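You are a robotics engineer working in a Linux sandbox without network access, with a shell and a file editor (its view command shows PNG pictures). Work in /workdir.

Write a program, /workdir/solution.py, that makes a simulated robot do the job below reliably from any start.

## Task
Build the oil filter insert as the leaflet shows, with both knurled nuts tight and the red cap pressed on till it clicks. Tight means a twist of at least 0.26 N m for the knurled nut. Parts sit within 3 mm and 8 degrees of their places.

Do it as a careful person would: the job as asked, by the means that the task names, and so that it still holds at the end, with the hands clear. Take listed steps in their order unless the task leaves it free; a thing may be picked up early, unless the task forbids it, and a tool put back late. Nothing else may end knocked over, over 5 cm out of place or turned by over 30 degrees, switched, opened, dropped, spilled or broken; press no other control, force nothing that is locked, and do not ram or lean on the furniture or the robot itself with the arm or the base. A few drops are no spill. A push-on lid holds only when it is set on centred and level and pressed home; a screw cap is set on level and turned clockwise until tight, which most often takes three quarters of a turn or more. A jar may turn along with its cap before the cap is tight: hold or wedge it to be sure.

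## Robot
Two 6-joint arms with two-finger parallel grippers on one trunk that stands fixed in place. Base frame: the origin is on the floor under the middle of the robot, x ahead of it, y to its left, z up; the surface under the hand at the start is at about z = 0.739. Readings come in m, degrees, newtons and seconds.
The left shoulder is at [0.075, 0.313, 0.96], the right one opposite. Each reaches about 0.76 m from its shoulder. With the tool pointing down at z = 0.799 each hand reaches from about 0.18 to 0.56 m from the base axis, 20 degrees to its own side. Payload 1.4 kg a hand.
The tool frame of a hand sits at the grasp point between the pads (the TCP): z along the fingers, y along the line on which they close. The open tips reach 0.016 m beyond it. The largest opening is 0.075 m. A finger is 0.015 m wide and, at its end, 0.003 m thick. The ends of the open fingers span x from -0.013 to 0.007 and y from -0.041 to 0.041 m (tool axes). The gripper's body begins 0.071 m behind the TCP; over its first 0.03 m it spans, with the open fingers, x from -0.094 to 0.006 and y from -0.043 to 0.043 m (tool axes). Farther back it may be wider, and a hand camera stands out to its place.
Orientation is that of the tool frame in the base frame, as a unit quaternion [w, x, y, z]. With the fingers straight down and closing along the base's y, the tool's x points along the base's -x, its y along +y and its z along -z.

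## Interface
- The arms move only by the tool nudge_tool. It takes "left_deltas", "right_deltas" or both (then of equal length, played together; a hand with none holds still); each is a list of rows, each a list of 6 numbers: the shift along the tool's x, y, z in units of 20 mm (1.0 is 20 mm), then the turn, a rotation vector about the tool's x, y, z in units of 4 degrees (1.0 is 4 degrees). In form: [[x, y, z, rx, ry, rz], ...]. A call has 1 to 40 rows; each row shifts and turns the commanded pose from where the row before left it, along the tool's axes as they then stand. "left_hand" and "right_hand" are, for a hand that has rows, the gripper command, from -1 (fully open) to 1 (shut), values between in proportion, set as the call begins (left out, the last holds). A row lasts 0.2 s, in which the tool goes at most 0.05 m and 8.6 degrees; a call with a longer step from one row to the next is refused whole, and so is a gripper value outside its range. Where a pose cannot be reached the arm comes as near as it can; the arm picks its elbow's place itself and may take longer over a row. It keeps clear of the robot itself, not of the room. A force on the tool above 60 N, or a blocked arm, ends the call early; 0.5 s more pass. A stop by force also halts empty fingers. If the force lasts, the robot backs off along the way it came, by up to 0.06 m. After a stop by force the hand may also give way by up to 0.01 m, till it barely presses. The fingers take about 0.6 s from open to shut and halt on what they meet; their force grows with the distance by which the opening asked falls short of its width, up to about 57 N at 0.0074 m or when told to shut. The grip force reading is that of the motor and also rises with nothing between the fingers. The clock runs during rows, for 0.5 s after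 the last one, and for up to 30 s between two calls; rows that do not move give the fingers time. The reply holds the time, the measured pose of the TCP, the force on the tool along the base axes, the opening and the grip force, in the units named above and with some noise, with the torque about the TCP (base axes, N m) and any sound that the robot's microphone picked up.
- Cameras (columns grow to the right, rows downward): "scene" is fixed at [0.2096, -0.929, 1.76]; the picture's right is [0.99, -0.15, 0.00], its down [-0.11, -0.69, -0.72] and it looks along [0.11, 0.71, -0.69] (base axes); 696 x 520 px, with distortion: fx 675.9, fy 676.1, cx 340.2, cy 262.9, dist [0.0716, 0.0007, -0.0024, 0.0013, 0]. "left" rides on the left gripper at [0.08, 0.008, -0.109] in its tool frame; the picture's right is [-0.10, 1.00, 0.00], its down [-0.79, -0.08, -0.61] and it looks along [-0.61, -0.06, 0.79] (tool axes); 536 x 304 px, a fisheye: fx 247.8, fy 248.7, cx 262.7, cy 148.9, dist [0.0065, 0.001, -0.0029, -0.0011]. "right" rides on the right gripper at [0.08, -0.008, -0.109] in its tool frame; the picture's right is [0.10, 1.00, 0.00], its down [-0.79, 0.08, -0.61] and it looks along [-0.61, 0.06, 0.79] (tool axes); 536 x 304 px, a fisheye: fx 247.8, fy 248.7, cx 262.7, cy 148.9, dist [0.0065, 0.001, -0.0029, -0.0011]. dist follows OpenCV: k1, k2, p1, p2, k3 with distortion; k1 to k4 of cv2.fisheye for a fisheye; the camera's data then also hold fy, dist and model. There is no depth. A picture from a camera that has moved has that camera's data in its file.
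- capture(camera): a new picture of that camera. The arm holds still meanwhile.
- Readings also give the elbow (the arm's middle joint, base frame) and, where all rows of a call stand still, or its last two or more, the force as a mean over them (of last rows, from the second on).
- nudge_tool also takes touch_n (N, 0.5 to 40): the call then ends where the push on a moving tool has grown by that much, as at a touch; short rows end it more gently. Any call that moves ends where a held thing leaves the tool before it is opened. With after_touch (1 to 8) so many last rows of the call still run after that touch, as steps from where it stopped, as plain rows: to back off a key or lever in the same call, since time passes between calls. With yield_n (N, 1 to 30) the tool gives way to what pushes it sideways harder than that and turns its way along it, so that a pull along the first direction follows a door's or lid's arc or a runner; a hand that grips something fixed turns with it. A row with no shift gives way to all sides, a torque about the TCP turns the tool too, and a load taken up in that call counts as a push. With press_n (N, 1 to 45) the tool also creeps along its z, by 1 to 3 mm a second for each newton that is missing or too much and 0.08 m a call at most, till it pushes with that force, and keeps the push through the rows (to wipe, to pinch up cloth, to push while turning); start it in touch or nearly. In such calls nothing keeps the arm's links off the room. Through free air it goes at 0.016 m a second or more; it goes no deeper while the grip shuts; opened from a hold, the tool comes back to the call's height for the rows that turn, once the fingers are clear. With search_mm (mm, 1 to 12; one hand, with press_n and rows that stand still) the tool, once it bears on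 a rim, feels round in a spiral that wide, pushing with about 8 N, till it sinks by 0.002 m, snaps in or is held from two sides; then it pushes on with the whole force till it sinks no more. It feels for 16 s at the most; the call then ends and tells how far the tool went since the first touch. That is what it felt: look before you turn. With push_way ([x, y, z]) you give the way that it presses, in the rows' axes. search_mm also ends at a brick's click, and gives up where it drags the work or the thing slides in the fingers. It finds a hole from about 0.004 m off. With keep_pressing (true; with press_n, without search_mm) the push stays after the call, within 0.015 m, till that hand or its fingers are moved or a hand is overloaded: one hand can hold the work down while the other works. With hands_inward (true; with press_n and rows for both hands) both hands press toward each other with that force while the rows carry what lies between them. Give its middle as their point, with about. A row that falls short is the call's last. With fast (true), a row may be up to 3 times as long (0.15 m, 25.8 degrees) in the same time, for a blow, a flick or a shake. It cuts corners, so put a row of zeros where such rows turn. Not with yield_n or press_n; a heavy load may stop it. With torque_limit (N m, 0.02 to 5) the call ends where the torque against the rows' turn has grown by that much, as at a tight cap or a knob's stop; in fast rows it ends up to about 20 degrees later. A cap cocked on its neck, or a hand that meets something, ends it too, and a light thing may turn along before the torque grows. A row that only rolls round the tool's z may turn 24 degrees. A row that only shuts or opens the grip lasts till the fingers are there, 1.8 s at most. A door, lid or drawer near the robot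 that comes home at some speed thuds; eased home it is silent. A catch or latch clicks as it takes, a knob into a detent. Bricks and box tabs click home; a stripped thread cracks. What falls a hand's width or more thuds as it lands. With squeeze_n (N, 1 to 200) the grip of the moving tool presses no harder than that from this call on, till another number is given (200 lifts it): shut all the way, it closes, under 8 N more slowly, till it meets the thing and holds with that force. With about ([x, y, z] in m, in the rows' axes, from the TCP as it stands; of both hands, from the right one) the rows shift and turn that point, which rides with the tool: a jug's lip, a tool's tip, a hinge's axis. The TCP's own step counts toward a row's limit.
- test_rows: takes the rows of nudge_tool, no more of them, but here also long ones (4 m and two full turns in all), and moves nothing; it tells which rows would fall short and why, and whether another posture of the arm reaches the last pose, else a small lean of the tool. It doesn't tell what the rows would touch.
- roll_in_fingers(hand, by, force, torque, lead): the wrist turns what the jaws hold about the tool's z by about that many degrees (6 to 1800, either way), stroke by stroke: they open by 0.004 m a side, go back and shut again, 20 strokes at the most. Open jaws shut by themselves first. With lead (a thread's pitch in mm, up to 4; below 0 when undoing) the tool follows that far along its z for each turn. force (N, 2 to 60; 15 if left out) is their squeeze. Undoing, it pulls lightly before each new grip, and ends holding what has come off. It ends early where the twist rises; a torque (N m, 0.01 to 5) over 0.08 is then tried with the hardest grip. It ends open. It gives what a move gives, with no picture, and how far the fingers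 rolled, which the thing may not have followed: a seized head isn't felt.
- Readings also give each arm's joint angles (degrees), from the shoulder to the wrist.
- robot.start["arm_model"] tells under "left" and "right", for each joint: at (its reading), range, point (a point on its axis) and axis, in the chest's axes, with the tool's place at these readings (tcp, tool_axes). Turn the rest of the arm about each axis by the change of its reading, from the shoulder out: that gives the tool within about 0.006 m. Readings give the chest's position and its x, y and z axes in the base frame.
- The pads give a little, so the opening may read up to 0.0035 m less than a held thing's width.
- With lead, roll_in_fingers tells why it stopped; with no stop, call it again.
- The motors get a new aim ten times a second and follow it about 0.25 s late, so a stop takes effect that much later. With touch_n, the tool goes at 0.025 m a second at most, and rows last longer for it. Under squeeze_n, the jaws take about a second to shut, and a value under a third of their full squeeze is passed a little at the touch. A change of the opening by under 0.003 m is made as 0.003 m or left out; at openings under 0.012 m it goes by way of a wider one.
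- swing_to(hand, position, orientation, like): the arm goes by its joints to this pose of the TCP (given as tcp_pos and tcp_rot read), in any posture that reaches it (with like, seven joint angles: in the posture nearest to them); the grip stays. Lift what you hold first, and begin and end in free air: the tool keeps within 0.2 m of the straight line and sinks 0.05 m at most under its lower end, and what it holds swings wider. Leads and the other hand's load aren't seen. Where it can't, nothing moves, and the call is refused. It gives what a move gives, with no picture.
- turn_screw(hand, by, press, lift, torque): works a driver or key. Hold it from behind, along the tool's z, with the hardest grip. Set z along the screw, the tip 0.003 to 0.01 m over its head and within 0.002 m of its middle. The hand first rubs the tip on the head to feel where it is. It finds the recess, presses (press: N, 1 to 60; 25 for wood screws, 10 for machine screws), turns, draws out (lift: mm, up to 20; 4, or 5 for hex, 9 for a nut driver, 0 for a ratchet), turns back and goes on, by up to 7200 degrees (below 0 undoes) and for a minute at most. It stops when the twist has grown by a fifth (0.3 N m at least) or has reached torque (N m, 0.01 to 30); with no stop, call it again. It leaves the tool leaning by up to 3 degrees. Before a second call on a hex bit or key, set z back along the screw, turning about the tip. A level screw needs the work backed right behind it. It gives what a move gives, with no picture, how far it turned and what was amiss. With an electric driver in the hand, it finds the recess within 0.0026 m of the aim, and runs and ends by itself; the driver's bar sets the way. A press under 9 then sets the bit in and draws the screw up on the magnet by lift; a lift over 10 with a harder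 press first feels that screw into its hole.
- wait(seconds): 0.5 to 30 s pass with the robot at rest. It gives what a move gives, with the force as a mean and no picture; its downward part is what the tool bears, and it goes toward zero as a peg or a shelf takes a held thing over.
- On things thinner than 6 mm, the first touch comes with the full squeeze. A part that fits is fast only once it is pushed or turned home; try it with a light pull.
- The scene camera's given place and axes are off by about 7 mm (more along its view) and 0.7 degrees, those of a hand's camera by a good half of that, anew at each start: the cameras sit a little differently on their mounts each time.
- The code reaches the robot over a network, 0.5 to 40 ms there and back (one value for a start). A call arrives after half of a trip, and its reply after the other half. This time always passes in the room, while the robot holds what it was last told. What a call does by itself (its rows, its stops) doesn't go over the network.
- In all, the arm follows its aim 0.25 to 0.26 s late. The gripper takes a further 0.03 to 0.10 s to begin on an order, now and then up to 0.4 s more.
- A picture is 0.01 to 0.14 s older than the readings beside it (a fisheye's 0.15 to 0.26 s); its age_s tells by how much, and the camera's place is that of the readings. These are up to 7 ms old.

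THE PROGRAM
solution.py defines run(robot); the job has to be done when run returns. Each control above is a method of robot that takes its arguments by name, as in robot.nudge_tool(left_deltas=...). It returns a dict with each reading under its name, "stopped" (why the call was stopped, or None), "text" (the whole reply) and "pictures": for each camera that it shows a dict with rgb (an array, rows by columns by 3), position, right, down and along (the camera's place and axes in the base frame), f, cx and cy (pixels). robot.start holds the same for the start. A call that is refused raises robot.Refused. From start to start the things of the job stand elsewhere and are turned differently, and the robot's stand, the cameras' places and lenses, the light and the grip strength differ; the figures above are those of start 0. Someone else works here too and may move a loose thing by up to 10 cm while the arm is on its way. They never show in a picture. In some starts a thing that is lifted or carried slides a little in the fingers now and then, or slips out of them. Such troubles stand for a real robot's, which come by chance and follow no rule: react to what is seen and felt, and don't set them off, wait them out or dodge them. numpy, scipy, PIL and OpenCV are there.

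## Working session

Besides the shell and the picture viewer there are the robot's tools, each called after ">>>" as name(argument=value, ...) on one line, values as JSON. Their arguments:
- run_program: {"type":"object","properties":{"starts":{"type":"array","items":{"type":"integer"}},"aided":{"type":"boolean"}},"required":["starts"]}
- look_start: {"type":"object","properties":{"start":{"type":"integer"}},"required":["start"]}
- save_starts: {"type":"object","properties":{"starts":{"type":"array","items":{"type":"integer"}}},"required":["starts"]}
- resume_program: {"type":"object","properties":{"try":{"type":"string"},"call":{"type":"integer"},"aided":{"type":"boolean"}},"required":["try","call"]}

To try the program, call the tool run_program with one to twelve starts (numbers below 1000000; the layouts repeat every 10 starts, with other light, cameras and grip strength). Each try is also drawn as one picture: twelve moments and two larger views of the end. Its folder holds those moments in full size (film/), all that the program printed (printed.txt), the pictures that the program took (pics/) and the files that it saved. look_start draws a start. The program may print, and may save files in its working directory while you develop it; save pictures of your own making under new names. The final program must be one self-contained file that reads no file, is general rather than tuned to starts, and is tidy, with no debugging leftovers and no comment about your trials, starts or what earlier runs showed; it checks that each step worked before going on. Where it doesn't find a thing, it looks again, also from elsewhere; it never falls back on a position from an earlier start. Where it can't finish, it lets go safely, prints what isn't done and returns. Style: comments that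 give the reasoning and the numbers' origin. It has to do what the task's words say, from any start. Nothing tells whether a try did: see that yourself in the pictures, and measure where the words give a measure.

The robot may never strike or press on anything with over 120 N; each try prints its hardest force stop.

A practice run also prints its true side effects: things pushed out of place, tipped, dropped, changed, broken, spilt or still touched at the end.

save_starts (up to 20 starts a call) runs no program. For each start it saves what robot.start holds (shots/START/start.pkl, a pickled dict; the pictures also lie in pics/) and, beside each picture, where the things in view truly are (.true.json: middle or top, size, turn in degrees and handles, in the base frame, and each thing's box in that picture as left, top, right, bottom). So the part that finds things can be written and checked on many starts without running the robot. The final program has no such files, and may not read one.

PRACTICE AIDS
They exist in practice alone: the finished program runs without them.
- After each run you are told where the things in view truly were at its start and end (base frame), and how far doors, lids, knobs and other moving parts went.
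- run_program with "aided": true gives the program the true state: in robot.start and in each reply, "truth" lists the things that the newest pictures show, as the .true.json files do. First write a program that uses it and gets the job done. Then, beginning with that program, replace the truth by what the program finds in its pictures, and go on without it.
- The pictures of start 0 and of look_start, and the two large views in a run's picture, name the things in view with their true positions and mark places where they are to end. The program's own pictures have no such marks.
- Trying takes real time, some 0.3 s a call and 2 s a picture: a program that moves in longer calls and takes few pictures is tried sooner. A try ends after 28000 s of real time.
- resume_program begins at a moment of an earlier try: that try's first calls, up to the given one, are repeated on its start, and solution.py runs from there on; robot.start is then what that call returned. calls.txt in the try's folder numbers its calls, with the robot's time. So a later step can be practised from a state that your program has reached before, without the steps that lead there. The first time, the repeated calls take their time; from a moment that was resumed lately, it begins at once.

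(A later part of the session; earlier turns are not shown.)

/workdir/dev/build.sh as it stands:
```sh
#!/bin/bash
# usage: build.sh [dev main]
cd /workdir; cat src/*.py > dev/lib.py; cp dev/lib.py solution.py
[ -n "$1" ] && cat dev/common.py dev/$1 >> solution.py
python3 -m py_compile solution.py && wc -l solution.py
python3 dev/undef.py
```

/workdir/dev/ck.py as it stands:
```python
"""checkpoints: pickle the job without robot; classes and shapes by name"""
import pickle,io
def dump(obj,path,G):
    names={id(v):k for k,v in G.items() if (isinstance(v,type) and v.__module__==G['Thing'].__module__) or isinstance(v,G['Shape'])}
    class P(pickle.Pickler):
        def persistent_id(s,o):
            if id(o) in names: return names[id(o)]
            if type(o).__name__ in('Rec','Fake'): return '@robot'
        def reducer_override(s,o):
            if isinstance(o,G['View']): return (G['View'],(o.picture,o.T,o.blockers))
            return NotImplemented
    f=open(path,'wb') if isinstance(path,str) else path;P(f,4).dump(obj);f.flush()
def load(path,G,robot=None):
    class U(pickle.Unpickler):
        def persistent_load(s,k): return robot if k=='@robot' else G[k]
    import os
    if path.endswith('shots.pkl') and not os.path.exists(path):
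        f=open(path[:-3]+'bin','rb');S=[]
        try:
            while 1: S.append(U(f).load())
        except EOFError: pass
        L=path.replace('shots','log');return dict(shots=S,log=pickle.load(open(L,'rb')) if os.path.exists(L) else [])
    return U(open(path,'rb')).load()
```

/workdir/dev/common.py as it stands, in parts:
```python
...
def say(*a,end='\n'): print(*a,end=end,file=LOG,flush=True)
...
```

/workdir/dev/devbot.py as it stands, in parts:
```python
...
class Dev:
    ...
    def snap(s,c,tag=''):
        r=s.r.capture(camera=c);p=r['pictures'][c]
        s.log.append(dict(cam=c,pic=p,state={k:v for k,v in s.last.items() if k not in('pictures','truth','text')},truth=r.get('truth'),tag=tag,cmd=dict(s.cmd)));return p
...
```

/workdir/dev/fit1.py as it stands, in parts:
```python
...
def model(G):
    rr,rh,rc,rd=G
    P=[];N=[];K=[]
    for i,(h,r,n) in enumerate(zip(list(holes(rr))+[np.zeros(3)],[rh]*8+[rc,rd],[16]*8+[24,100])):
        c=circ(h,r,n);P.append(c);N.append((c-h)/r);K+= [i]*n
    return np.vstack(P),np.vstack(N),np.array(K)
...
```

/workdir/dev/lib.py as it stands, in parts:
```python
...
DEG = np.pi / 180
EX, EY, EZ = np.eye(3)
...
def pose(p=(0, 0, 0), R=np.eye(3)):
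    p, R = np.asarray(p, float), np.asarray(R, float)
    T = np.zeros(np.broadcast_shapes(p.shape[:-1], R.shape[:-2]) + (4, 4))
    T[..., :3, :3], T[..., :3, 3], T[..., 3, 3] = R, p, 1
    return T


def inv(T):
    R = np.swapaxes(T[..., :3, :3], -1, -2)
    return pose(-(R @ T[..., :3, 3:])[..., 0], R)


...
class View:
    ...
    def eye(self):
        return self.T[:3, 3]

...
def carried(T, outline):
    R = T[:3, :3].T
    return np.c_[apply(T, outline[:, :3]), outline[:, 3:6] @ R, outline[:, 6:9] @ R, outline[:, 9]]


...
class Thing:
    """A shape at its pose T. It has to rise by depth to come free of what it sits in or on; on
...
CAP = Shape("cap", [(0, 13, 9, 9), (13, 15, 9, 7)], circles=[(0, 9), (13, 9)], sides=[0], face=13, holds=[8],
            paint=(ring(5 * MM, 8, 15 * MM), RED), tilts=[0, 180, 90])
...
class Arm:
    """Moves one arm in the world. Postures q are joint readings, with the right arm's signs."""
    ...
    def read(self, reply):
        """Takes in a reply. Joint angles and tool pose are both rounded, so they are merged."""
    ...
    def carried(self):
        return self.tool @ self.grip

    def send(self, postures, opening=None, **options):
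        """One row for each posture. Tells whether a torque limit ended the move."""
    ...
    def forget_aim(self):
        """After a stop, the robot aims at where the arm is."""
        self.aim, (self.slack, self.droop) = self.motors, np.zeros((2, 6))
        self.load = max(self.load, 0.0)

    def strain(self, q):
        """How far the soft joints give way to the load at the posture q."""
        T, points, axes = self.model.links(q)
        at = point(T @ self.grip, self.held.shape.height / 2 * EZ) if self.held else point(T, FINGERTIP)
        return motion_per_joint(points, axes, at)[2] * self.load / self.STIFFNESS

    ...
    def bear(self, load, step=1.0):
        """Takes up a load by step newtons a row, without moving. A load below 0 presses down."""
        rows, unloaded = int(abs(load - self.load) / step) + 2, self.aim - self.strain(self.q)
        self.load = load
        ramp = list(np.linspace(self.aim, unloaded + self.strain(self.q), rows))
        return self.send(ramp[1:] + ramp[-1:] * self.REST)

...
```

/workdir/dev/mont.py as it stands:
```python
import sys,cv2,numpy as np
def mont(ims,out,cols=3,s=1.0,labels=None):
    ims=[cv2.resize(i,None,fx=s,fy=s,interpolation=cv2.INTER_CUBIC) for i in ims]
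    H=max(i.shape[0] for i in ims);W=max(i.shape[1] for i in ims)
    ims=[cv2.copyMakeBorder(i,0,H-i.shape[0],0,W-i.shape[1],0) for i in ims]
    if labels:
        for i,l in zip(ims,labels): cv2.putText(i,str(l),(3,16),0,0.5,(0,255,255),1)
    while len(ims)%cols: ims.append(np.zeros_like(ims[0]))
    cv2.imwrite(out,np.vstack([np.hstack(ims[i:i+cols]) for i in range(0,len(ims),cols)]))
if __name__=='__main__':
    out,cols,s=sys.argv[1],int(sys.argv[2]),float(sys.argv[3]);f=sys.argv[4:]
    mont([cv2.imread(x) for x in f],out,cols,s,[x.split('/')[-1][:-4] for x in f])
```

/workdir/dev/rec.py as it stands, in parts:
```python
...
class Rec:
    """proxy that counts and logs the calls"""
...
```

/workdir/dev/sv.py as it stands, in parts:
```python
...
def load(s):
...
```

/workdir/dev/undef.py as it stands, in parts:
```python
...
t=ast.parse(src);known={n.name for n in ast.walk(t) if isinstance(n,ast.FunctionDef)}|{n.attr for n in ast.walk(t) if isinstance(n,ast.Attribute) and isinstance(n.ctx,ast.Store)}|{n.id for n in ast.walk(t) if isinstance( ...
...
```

```bash
cd /workdir/dev
ls ../runs/022_start12/ck8*; cat rec.py; cat > main_g.py <<'E'
def run(robot):
    robot=Rec(robot,849)
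    G=collections.defaultdict(lambda:type('X',(),{}),globals())
    old=ck.load('/workdir/runs/022_start12/ck825.pkl',G,robot)
    arm=Arm.__new__(Arm);arm.__dict__=old['arms'][0].__dict__;arm.heard='';arm.load=0.;arm.read(robot.start);arm.forget_aim()
    arm.held=Thing(CAP,np.eye(4));arm.grip=inv(arm.tool)@pose(.178*EZ);arm.opening=0
    def show(tag):
        c=[t for t in arm.reply['truth'] if 'retaining' in t['name']][0]
        say(tag,np.array(arm.reply['left_ft_force']),arm.carried[:3,3]*1e3,c['centre'],c['tilt'],arm.heard,(arm.aim-arm.q)/DEG,arm.reply['stopped'],arm.reply['clock'])
    try: exec(open('/workdir/tmp/exp.py').read(),globals(),locals())
    except Trouble as e: show(e)
E
cat > ../tmp/exp.py <<'E'
arm.bear(-8);show(8)
for F in(24,30,35,40,45,50):
    a=arm.aim;s=arm.strain(arm.q);b=a+s*(F/8-1)
    arm.send(list(np.linspace(a,b,6)[1:])+[b]*2+list(np.linspace(b,a,6)[1:])+[a]*2);show(F)
arm.bear(0);show(0)
E
./build.sh main_g.py; python3 - <<'E'
from sv import *
import collections
G=collections.defaultdict(lambda:type('X',(),{}),vars(lib))
old=ck.load('/workdir/runs/022_start12/ck825.pkl',G,None);print(old['arms'][0].__dict__.keys(),old['arms'][0].model.__dict__.keys())
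E
```

```text
../runs/022_start12/ck825.pkl
../runs/022_start12/ck870.pkl
import pickle,time,numpy as np
class Rec:
    """proxy that counts and logs the calls"""
    def __init__(s,robot,n=0): s._r=robot;s.start=robot.start;s.Refused=robot.Refused;s.n=n;s.log=[]
    def __getattr__(s,k):
        if k.startswith('_'): raise AttributeError(k)
        f=getattr(s._r,k)
        def call(**a):
            r=f(**a);s.n+=1
            s.log.append((s.n,k,a,{x:y for x,y in r.items() if x!='pictures'}));return r
        return call
1904 solution.py
ATTR? fit any 1447
dict_keys(['robot', 'name', 'side', 'foot', 'lash', 'opening', 'load', 'reply', 'width', 'read_pose', 'motors', 'aim', 'slack', 'droop', 'first_picture', 'model', 'held', 'grip']) dict_keys(['given_stand', 'given_mount', 'x', 'sightings', 'fingers', 'trim', 'trim_at', 'stand', 'mount', 'covariance'])
```

```bash
cd /workdir; ls; wc src/*; cat tmp/exp.py; cat tmp/resume.txt
```

```text
__pycache__
dev
pics
runs
shots
solution.py
src
start0
tmp
  185  1018  6395 src/a_basics.py
  276  1903 13589 src/b_vision.py
  181  1527 10454 src/c_parts.py
   49   472  2708 src/d_hand.py
  114   704  5282 src/e_model.py
  202  1274 10041 src/f_arm.py
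  118   763  5690 src/g_space.py
  283  1882 15388 src/h_bench.py
   79   663  4271 src/i_plan.py
  194  1337 10528 src/j_job.py
  166   997  8302 src/k_job.py
 1847 12540 92648 total
arm.bear(-8);show(8)
for F in(24,30,35,40,45,50):
    a=arm.aim;s=arm.strain(arm.q);b=a+s*(F/8-1)
    arm.send(list(np.linspace(a,b,6)[1:])+[b]*2+list(np.linspace(b,a,6)[1:])+[a]*2);show(F)
arm.bear(0);show(0)
034_start33/ck256
```

```bash
cd /workdir; cat src/j_job.py
```

```text
# ---------------------------------------------------------------- moving parts

class Handling(Bench):
    """Takes a part from where it is and sets it in a place."""

    def plan(self, things, seat):
        """The first move of the best way to get one of the things into the seat: arm, thing, grasp
        index and place. Where no grasp suits both ends, it is set down and taken anew in between."""
        def rate(thing, gap):
            return [rate_grasps(Space(arm, self.posts(arm, [thing])), thing, gap) for arm in self.arms]

        def best_move(taking):
            moves = []
            for place, (onward, leaving) in goals.items():
                for arm, *costs in zip(self.arms, taking, leaving):
                    cost, index = best_grasp(seat.shape, *costs)
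                    moves.append((cost + onward, arm, index, place))
            return min(moves, key=lambda move: move[0])

        starts, goals, stops = {thing: rate(thing, WIDE) for thing in things}, {seat: (0, rate(seat, NARROW))}, None
        for _ in range(3):
            thing = min(starts, key=lambda thing: best_move(starts[thing])[0])
            cost, arm, index, place = best_move(starts[thing])
            if cost < np.inf:
                return arm, thing, index, place
            stops = stops or {stop: rate(stop, WIDE) for stop in self.stopovers(seat.shape)}
            goals = {stop: (best_move(costs)[0], costs) for stop, costs in stops.items()}
        raise Trouble(f"no hand can bring a {seat.shape.name} to its place")

    def stopovers(self, shape):
        """Free places for a part: empty slots, and every way of resting on the roomiest spots."""
        spots = grid(np.arange(-0.22, 0, 0.01), np.arange(-0.39, 0.39, 0.01), [0.0]).reshape(-1, 3, 26, 3)
        posts, places = np.vstack([t.shape.posts(t.T) for t in self.standing()]), []
        for third in spots.swapaxes(0, 1).reshape(3, -1, 1, 3):
            spot = third[post_gaps(third, np.array([60 * MM]), posts).min(1).argmax(), 0]
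            places += [Thing(shape, upright(spot, yaw) @ rest) for rest in shape.rests
                       for yaw in np.arange(0, 360, 45 if abs(rest[2, 2]) < 0.9 or shape.period else 360) * DEG]
        return ([slot for slot in self.slots if slot.shape is shape and slot not in self.things]
                + [place for place in places if self.elbow_room(place) > 12 * MM])

    def confirm(self, arm, thing, reach):
        """Where a new picture shows the thing, which has to be within reach of where it was noted."""
        fit = self.locate(thing, [arm.look()], level_shifts(reach), [1.2 * MM, 1.2 * MM, 0.5 * MM])
        note('seen', offset(fit.T, thing.T), int(fit.support * 100))
        if fit.support < SEEN:
            raise Trouble(f"the {thing.shape.name} is not where it should be")
        return fit.T

    def take(self, arm, thing, index):
        shape = thing.shape
        grasp, width = grasp_poses(shape)[index], shape.width_at(shape.holds[index[0]])
        self.stand_aside(self.other(arm))
        self.go_near(arm, thing.T @ grasp, width + 2 * WIDE)
        thing.T = self.confirm(arm, thing, 8 * MM)
        arm.approach(thing.T @ grasp, (14, 5))
        note('at', offset(arm.tool, thing.T @ grasp))
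        if norm(offset(arm.tool, thing.T @ grasp)[:3]) > 4.5 * MM:
            raise Trouble(f"something keeps the hand from the {shape.name}")
        arm.rest(6, opening=0)
        if abs(arm.width + 1.2 * MM - width) > 3 * MM:  # the pads give by about 1.2 mm
            raise Trouble(f"the fingers missed the {shape.name}")
        arm.held, arm.grip = thing, inv(arm.tool) @ thing.T
        arm.grip[1, 3] -= point(arm.grip, grasp[2, 3] * EZ)[1]  # the fingers centre what they hold
        arm.bear(WEIGHTS[shape])
        self.lift(arm, thing.place[2] + thing.depth + FREE)

    def go_near(self, arm, T, opening):
        self.go(arm, arm.model.joints(way_out(self.space(arm), T, opening))[0], opening)

    def lift(self, arm, level):
        """Raises the held thing straight up to a level, which a picture has to confirm."""
        for _ in range(4):
            arm.glide(shifted(arm.target, (level + 3 * MM - arm.carried[2, 3]) * EZ), 4 * MM)
            self.check_grip(arm)
            if arm.carried[2, 3] > level - 3 * MM:
                return
        raise Trouble(f"the {arm.held.shape.name} does not come free")

    def check_grip(self, arm):
        """Sees how the held thing sits in the fingers. It may have slid, and swung between the pads."""
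        view = arm.look()
        based = self.sight_base(arm, view)
        shape, columns = arm.held.shape, self.columns([arm.held])
        pivot = pose(inv(arm.grip)[:3, 3])
        outline = lambda view, T: shape.outline(view, T @ inv(pivot), columns)
        prior = belief([MM, 0.7 * MM, MM], np.array([0.7, 1.2, 0.7]) * DEG, arm.tool[:3, :3])
        expected = arm.carried @ pivot
        fit = Fit([view], outline, expected, prior)
        for swings in ([0], np.arange(-15, 16, 1.5)):
            slide, swing = grid(np.arange(-40, 12, 0.7) * MM, swings).T
            poses = pose(expected[:3, 3] + np.outer(slide, expected[:3, 2]),
                         arm.tool[:3, :3] @ turn(1, swing * DEG) @ arm.grip[:3, :3])
            other = Fit([view], outline, best_pose([view], outline, expected, poses)[0], prior)
            fit = other if other.support > fit.support + 0.05 else fit
        before = arm.grip
        note('grip', offset(inv(arm.tool) @ fit.T @ inv(pivot), before), int(fit.support * 100), 'B' * based)
        if fit.support < SEEN:
            raise Trouble(f"the {shape.name} does not sit right in the fingers")
        arm.grip = inv(arm.tool) @ fit.T @ inv(pivot)

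    def put(self, arm, place):
        """Sets the held thing in its place, lets it go, and sees that it stays there."""
        for trial in trials(place.shape):
            goal = self.bring(arm, moved(place.T, trial), place.depth)
            self.check_grip(arm)
            if self.lower(arm, goal, place):
                break
            arm.glide(shifted(goal, (place.depth + FREE) * EZ) @ inv(arm.grip), 4 * MM)
        else:
            raise Trouble(f"the {place.shape.name} does not go in")
        self.settle(arm, goal)
        self.things.remove(arm.held)
        self.things.append(place)
        place.T, arm.held = pose(place.place, goal[:3, :3]), None
        self.withdraw(arm)
        self.confirm(arm, place, 2 * MM)

    def bring(self, arm, T, depth):
        """Carries the held thing to above T, or a like pose that suits the hand better; returns that."""
        shape = arm.held.shape
        goals = T @ pose(R=turn(2, np.arange(0, 2 * np.pi - 1e-6, shape.period or 5 * DEG)))
        tools = goals @ inv(arm.grip)
        space = Space(arm, self.posts(arm), loaded=False)
        cost = rate_poses(space, tools, depth + FREE, arm.width + 2 * NARROW, 3 * MM)
        if cost.min() == np.inf:
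            raise Trouble(f"the {shape.name} is held so that it cannot be set in")
        # It arrives as high as the arm reaches, in case it has slid on the way.
        q, room = arm.model.joints(shifted(tools[cost.argmin()], np.outer(depth + FREE + np.arange(0, 25, 4) * MM, EZ)))
        self.go(arm, q[room >= min(room[0], 2 * DEG)][-1])
        return goals[cost.argmin()]

    def lower(self, arm, goal, place):
        """Lets the held thing down to goal, a few millimetres at a time, and tells if it got there."""
        above = lambda height: shifted(goal, height * EZ) @ inv(arm.grip)
        level = lambda: arm.carried[2, 3] - goal[2, 3]
        arm.approach(above(place.mouth + 2.5 * MM), ((place.depth - place.mouth) / MM + 6, 4, 2), EZ)
        note('hover', offset(arm.carried, goal))
        weight, push = arm.load, 0
        while level() > 1.5 * MM:
            aimed = max(level() - max(7 * MM, (place.mouth - level()) / 3), -3 * MM)
            arm.trace([above(z) for z in np.linspace(level() - MM, aimed, 6)])
            if level() > max(aimed + 4 * MM, 1.5 * MM):
                # A light push helps it over a chamfer or past friction, but not past a flat rim.
                caught, push = level(), push + 2
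                note('caught', offset(arm.carried, goal))
                arm.glide(above(caught - MM))
                arm.bear(weight - push)
                arm.load = weight
                arm.glide(above(level() - MM), 3 * MM)
                if level() < caught - 1.5 * MM:
                    push = 0
                elif push > 4 or caught > place.mouth - 2.5 * MM:
                    break
        note('end', offset(arm.carried, goal))
        return level() < 4 * MM  # no seat has a ledge that low, and heights are only known to 2 mm

    def settle(self, arm, goal):
        """Hands the weight over to the seat, or the soft wrist would spring up, and sets the thing
        straight: a tall one that is let go a degree off plumb rocks and may jump out."""
        aim = pose(arm.carried[:3, 3] - MM * EZ, goal[:3, :3])
        arm.glide(aim @ inv(arm.grip))
        arm.bear(0)
        for _ in range(5):
            askew = np.cross(arm.carried[:3, 2], goal[:3, 2])
            say(' askew %.2f' % (norm(askew) / DEG), end='')
            if norm(askew) * arm.held.shape.height < 0.6 * MM:
                break
            aim = moved(aim, np.r_[0, 0, 0, 0.7 * askew])
            arm.glide(aim @ inv(arm.grip))

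    def withdraw(self, arm):
        """Opens the fingers, if they are shut, and takes the hand a little way off."""
        if arm.opening == 0:
            arm.bear(0, 3) if arm.load else None
            arm.rest(4, opening=min(arm.width + 2 * NARROW + 2 * MM, OPEN))
        arm.glide(way_out(self.space(arm), arm.tool, arm.opening))

    def free_hands(self):
        """Puts back what a hand holds, and takes both hands off the work."""
        for arm in self.arms:
            if arm.held:
                self.put(arm, arm.held)
            elif self.space(arm).clearance(arm.q, arm.width) < 8 * MM:
                self.withdraw(arm)


def trials(shape):
    """Shifts and turns with which to try a seat: a sunflower spiral out to 4 mm, and for the gear
    all the turns that the free shaft may have taken, in steps within the square's play of 7 degrees."""
    shifts = [turn(2, 2.4 * k)[:, 0] * np.sqrt(k) * MM for k in range(16)]
    yaws = [0, 10, -10, 20, -20, 0, 30, -30, 40, -40] if shape is GEAR else [0]
    return [np.r_[shift, 0, 0, yaw * DEG] for shift in shifts for yaw in yaws][:40]
```

```bash
cd /workdir; cat src/k_job.py; cat dev/main_g.py; cat dev/common.py
```

```text
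# ---------------------------------------------------------------- the job

class Job(Handling):
    ATTEMPTS = 8  # at one seat, before giving up
    THREAD = 7.5 * MM  # a nut goes down by six turns of 1.25 mm
    # A free nut reads 0.05 N m, and readings scatter by 0.1: FIRM is safely past the 0.26 asked
    # for. Pads that slip before that, grip after grip, have to reach ENOUGH.
    FIRM, ENOUGH = 0.44, 0.33

    def __init__(self, robot):
        super().__init__(robot)
        self.fast = []  # nuts that are tight, and the cap once it has clicked

    def to_do(self):
        return [seat for seat in self.seats
                if seat not in self.things or seat.shape in (NUT, CAP) and seat not in self.fast]

    def build(self):
        self.get_ready()
        self.look_around()
        attempts, in_doubt = collections.Counter(), False
        while self.to_do() or in_doubt:
            seat = (self.to_do() or self.seats[-1:])[0]
            # The plate covers all that went before, so that is looked over first.
            in_doubt |= seat.shape is PLATE and not attempts[seat]
            attempts[seat] += 1
            if attempts[seat] > 2 * self.ATTEMPTS:
                raise Trouble(f"too many attempts at the {seat.shape.name}")
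            try:
                if in_doubt:
                    self.free_hands()
                    self.look_around(seat.shape)
                    in_doubt = False
                else:
                    self.work_on(seat)
            except Trouble as trouble:
                print(f"Looking again, since {trouble}.")
                say(' TROUBLE', self.arms[0].robot.n, trouble)
                in_doubt = True

    def work_on(self, seat):
        if seat in self.things:
            (self.tighten if seat.shape is NUT else self.click_on)(seat)
            self.fast.append(seat)
            return
        loose = [thing for thing in self.things if thing.shape is seat.shape and thing not in self.seats]
        if not loose:
            raise Trouble(f"no loose {seat.shape.name} is to be seen")
        in_the_way = [thing for thing in loose if norm(thing.middle[:2]) < BASE.radius]
        arm, thing, index, place = self.plan(in_the_way or loose, seat)
        say(arm.robot.n, seat.shape.name[:5], arm.name[0], '%.0f/%.0f' % (LEANS[index[1]] / DEG, seat.shape.holds[index[0]] * 1e3), '' if place is seat else 'STOPOVER', end='')
        self.take(arm, thing, index)
        self.put(arm, place)

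    def strokes(self, nut):
        """The arm that turns the nut best, its grasp, and the headings at which a stroke starts and ends."""
        order, options = np.argsort(-wrap(SPINS)), []
        for arm in self.arms:
            cost = rate_grasps(Space(arm, self.posts(arm)), nut, NARROW + MM)[0]
            for lean, grasp, row in zip(LEANS, grasp_poses(NUT)[0, :, 0], cost):
                for fits, run in itertools.groupby(order, lambda k: row[k] < 0.7):
                    run = wrap(SPINS[list(run)])
                    half = min(np.ptp(run) / 2, 66 * DEG)
                    if fits and half > 10 * DEG:
                        options.append((half - 0.6 * abs(lean), arm, grasp, run.mean() + half, run.mean() - half))
        if not options:
            raise Trouble("no hand can turn the nut")
        return max(options, key=lambda option: option[0])[1:]

    def tighten(self, seat):
        """Runs a nut down, stroke by stroke: the leaning hand swings round the rod."""
        nut = Thing(NUT, upright(seat.place - 0.7 * self.THREAD * EZ))
        arm, grasp, first, last = self.strokes(nut)
        at = lambda heading: upright(nut.place, heading) @ grasp
        arc = lambda a, b, step: at(np.linspace(a, b, int(abs(a - b) / step) + 2)[1:])
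        heading = lambda T: yaw_of(T @ inv(grasp))
        opening = 2 * (NUT.radius + NARROW + MM)
        self.stand_aside(self.other(arm))
        self.go_near(arm, at(first), opening)
        arm.approach(at(first), (14, 5))
        say(arm.robot.n, 'stroke', arm.name, round(180 - lean_of(grasp) / DEG), round(first / DEG), round(last / DEG), end='')
        turns, peaks = 0, [0]
        while turns < 8 and max(peaks) < self.FIRM and sum(peak > 0.2 for peak in peaks) < 8:
            arm.rest(4, opening=0)
            if abs(arm.width - 2 * NUT.radius) > 4 * MM:
                raise Trouble("the fingers missed the nut")
            # Joint friction alone can pass 0.2 N m, so that limit is kept for the last turn.
            step, limit = (3 * DEG, 0.2) if turns > 5.5 or max(peaks) > 0.2 else (6 * DEG, 0.4)
            stopped = arm.trace(arc(first, last, step), torque_limit=limit)
            reached = heading(arm.tool)
            turns += max(first - reached, 10 * DEG) / (2 * np.pi)
            if stopped:
                say('\n  turns %.2f' % turns, arm.robot.n, end='')
                peaks.append(self.twist(arm, at(reached - np.arange(2, 17, 2) * DEG)))
            arm.rest(3, opening=opening)
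            arm.trace(arc(heading(arm.target), first, 6 * DEG))
            arm.droop = (arm.droop + arm.meant - arm.q) / 2
        self.withdraw(arm)
        if max(peaks) < self.ENOUGH:
            raise Trouble("the nut does not get tight")
        seat.T = shifted(seat.T, -self.THREAD * EZ)

    def twist(self, arm, poses):
        """Turns on through the poses till the twist is firm; returns the most that two readings in a row gave."""
        readings, most = [0], 0
        for T in poses:
            arm.trace([T])
            readings.append(arm.reply[arm.name + "_ft_torque"][2])
            say(' %.2f' % readings[-1], NUTYAW(arm), end='')
            most = max(most, np.mean(readings[-2:]))
            if most > self.FIRM or readings[-1] > 0.6 or (len(readings) > 4 and most < 0.15):
                break
        arm.glide(arm.tool)
        return most

    def click_on(self, cap):
        """Presses the cap down with the shut fingertips, harder and harder till it clicks."""
        leans = np.arange(5, 61, 5)[:, None] * DEG
        tools = pose(cap.place + CAP.height * EZ, attitude(SPINS, leans)) @ pose(-FINGERTIP)
        options = []
        for arm in self.arms:
            cost = rate_poses(Space(arm, self.posts(arm, [cap])), tools, 12 * MM, 0)
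            # The soft wrist bears most when it stands over the fingertips.
            wrist = arm.model.links(arm.model.joints(tools)[0])[1][..., 3, :2]
            cost += 8 * norm(wrist - cap.place[:2], axis=-1)
            options.append((cost.min(), arm, tools[np.unravel_index(cost.argmin(), cost.shape)]))
        cost, arm, touch = min(options, key=lambda option: option[0])
        if cost == np.inf:
            raise Trouble("no hand can press the cap")
        say(arm.robot.n, 'press', arm.name, round(180 - lean_of(touch) / DEG), end='')
        self.stand_aside(self.other(arm))
        self.go_near(arm, touch, 30 * MM)
        touch = shifted(touch, (self.confirm(arm, cap, 2 * MM)[:3, 3] - cap.place) / 2)
        arm.rest(4, opening=0)
        arm.approach(shifted(touch, 2 * MM * EZ), (8, 4), EZ)
        arm.glide(shifted(touch, -MM * EZ), MM)
        arm.heard = ""
        for force in range(3, 40, 2):
            arm.bear(-force)
            # The links bend by a tenth as much as the joints give, which the readings do not show.
            astray = point(arm.model.tool(arm.q - 0.1 * arm.strain(arm.q)), FINGERTIP) - point(touch, FINGERTIP)
            note(str(force), np.r_[astray, 0, 0, 0], arm.heard, TIP(arm, force))
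            if "snap" in arm.heard and force > PRESS or norm(astray[:2]) > 4.5 * MM:
                break
        arm.bear(0, 3)
        arm.glide(shifted(touch, 10 * MM * EZ), 3 * MM)
        if "snap" not in arm.heard:
            raise Trouble("the cap did not click")


def run(robot):
    job = Job(robot)
    try:
        job.build()
    except Trouble as trouble:
        print(f"Giving up: {trouble}.")
    try:
        job.free_hands()
        for arm in job.arms:
            job.stand_aside(arm)
    except Trouble as trouble:
        print(f"The hands are not clear: {trouble}.")
    left = [seat.shape.name + (" (set on, but not fast)" if seat in job.things else "") for seat in job.to_do()]
    print("Not done: " + ", ".join(left) + "." if left else "The oil filter insert is built.")
def run(robot):
    robot=Rec(robot,849)
    G=collections.defaultdict(lambda:type('X',(),{}),globals())
    old=ck.load('/workdir/runs/022_start12/ck825.pkl',G,robot)
    arm=Arm.__new__(Arm);arm.__dict__=old['arms'][0].__dict__;arm.heard='';arm.load=0.;arm.read(robot.start);arm.forget_aim()
    arm.held=Thing(CAP,np.eye(4));arm.grip=inv(arm.tool)@pose(.178*EZ);arm.opening=0
    def show(tag):
        c=[t for t in arm.reply['truth'] if 'retaining' in t['name']][0]
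        say(tag,np.array(arm.reply['left_ft_force']),arm.carried[:3,3]*1e3,c['centre'],c['tilt'],arm.heard,(arm.aim-arm.q)/DEG,arm.reply['stopped'],arm.reply['clock'])
    try: exec(open('/workdir/tmp/exp.py').read(),globals(),locals())
    except Trouble as e: show(e)

import sys,pickle,time,copy,traceback; sys.path.insert(0,'/workdir/dev')
import ck
from rec import Rec
np.set_printoptions(precision=1,suppress=True,linewidth=200)
SC=np.r_[[1e3]*3,[1/DEG]*3]
LOG=open('log.txt','w');SHOTS=open('shots.bin','wb');PRESS=0;JOB=[None]
def say(*a,end='\n'): print(*a,end=end,file=LOG,flush=True)
def note(tag,d,*more): say(' '+tag,','.join('%.1f'%x for x in (d*SC)[:3]),*more,end='')
def NUTYAW(arm): return ''
def TIP(arm,force): return ''
def hook(cls,name):
    def deco(f):
        old=getattr(cls,name);setattr(cls,name,lambda *a,**k:f(old,*a,**k))
    return deco
def checkpoint(b,name='ck'): ck.dump(b.__dict__,'%s%d.pkl'%(name,b.arms[0].robot.n),globals())
@hook(Arm,'look')
def _(old,a):
    v=old(a);b=JOB[0]
    ck.dump(dict(n=a.robot.n,arm=a.name,view=v,T0=v.T,tool=a.tool,width=a.width,things=[(t.shape,next((x.carried for x in b.arms if x.held is t),t.T)) for t in b.things],k=b.things.index(a.held) if a.held else None,truth=a.robot.log[-1][3].get('truth')),SHOTS,globals());return v
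@hook(Job,'work_on')
def _(old,b,seat): checkpoint(b);old(b,seat);say()
@hook(Job,'take_stock')
def _(old,b,step):
    checkpoint(b,'st');say(b.arms[0].robot.n,'stock',len(b.views),end='');old(b,step);say(' lacking',[s.name for s in KIT if b.lacking(s)])
@hook(Job,'free_hands')
def _(old,b): checkpoint(b,'tr');old(b)
@hook(Job,'__init__')
def _(old,b,robot):
    JOB[0]=b
    if robot.n:
        b.__dict__=ck.load(RESUME,globals(),robot);skip=['get_ready']+['look_around']*('/st' not in RESUME)
        for a in b.arms: a.read(robot.start)
        for k in skip:
            def once(*a,k=k,old=getattr(Job,k)):
                setattr(Job,k,old)
                if k=='look_around' and '/tr' in RESUME: b.free_hands();b.look_around((b.to_do() or b.seats[-1:])[0].shape)
            setattr(Job,k,once)
    else: old(b,robot)
RESUME='/workdir/runs/'+open('/workdir/tmp/resume.txt').read().strip()+'.pkl'
real_run=run
def run(robot):
    robot=Rec(robot,int(RESUME.split('/')[-1][2:-4]) if robot.start.get('clock',9)>1 else 0)
    try: real_run(robot)
    except KeyboardInterrupt: pass
    finally: pickle.dump(robot.log,open('log.pkl','wb'))
```

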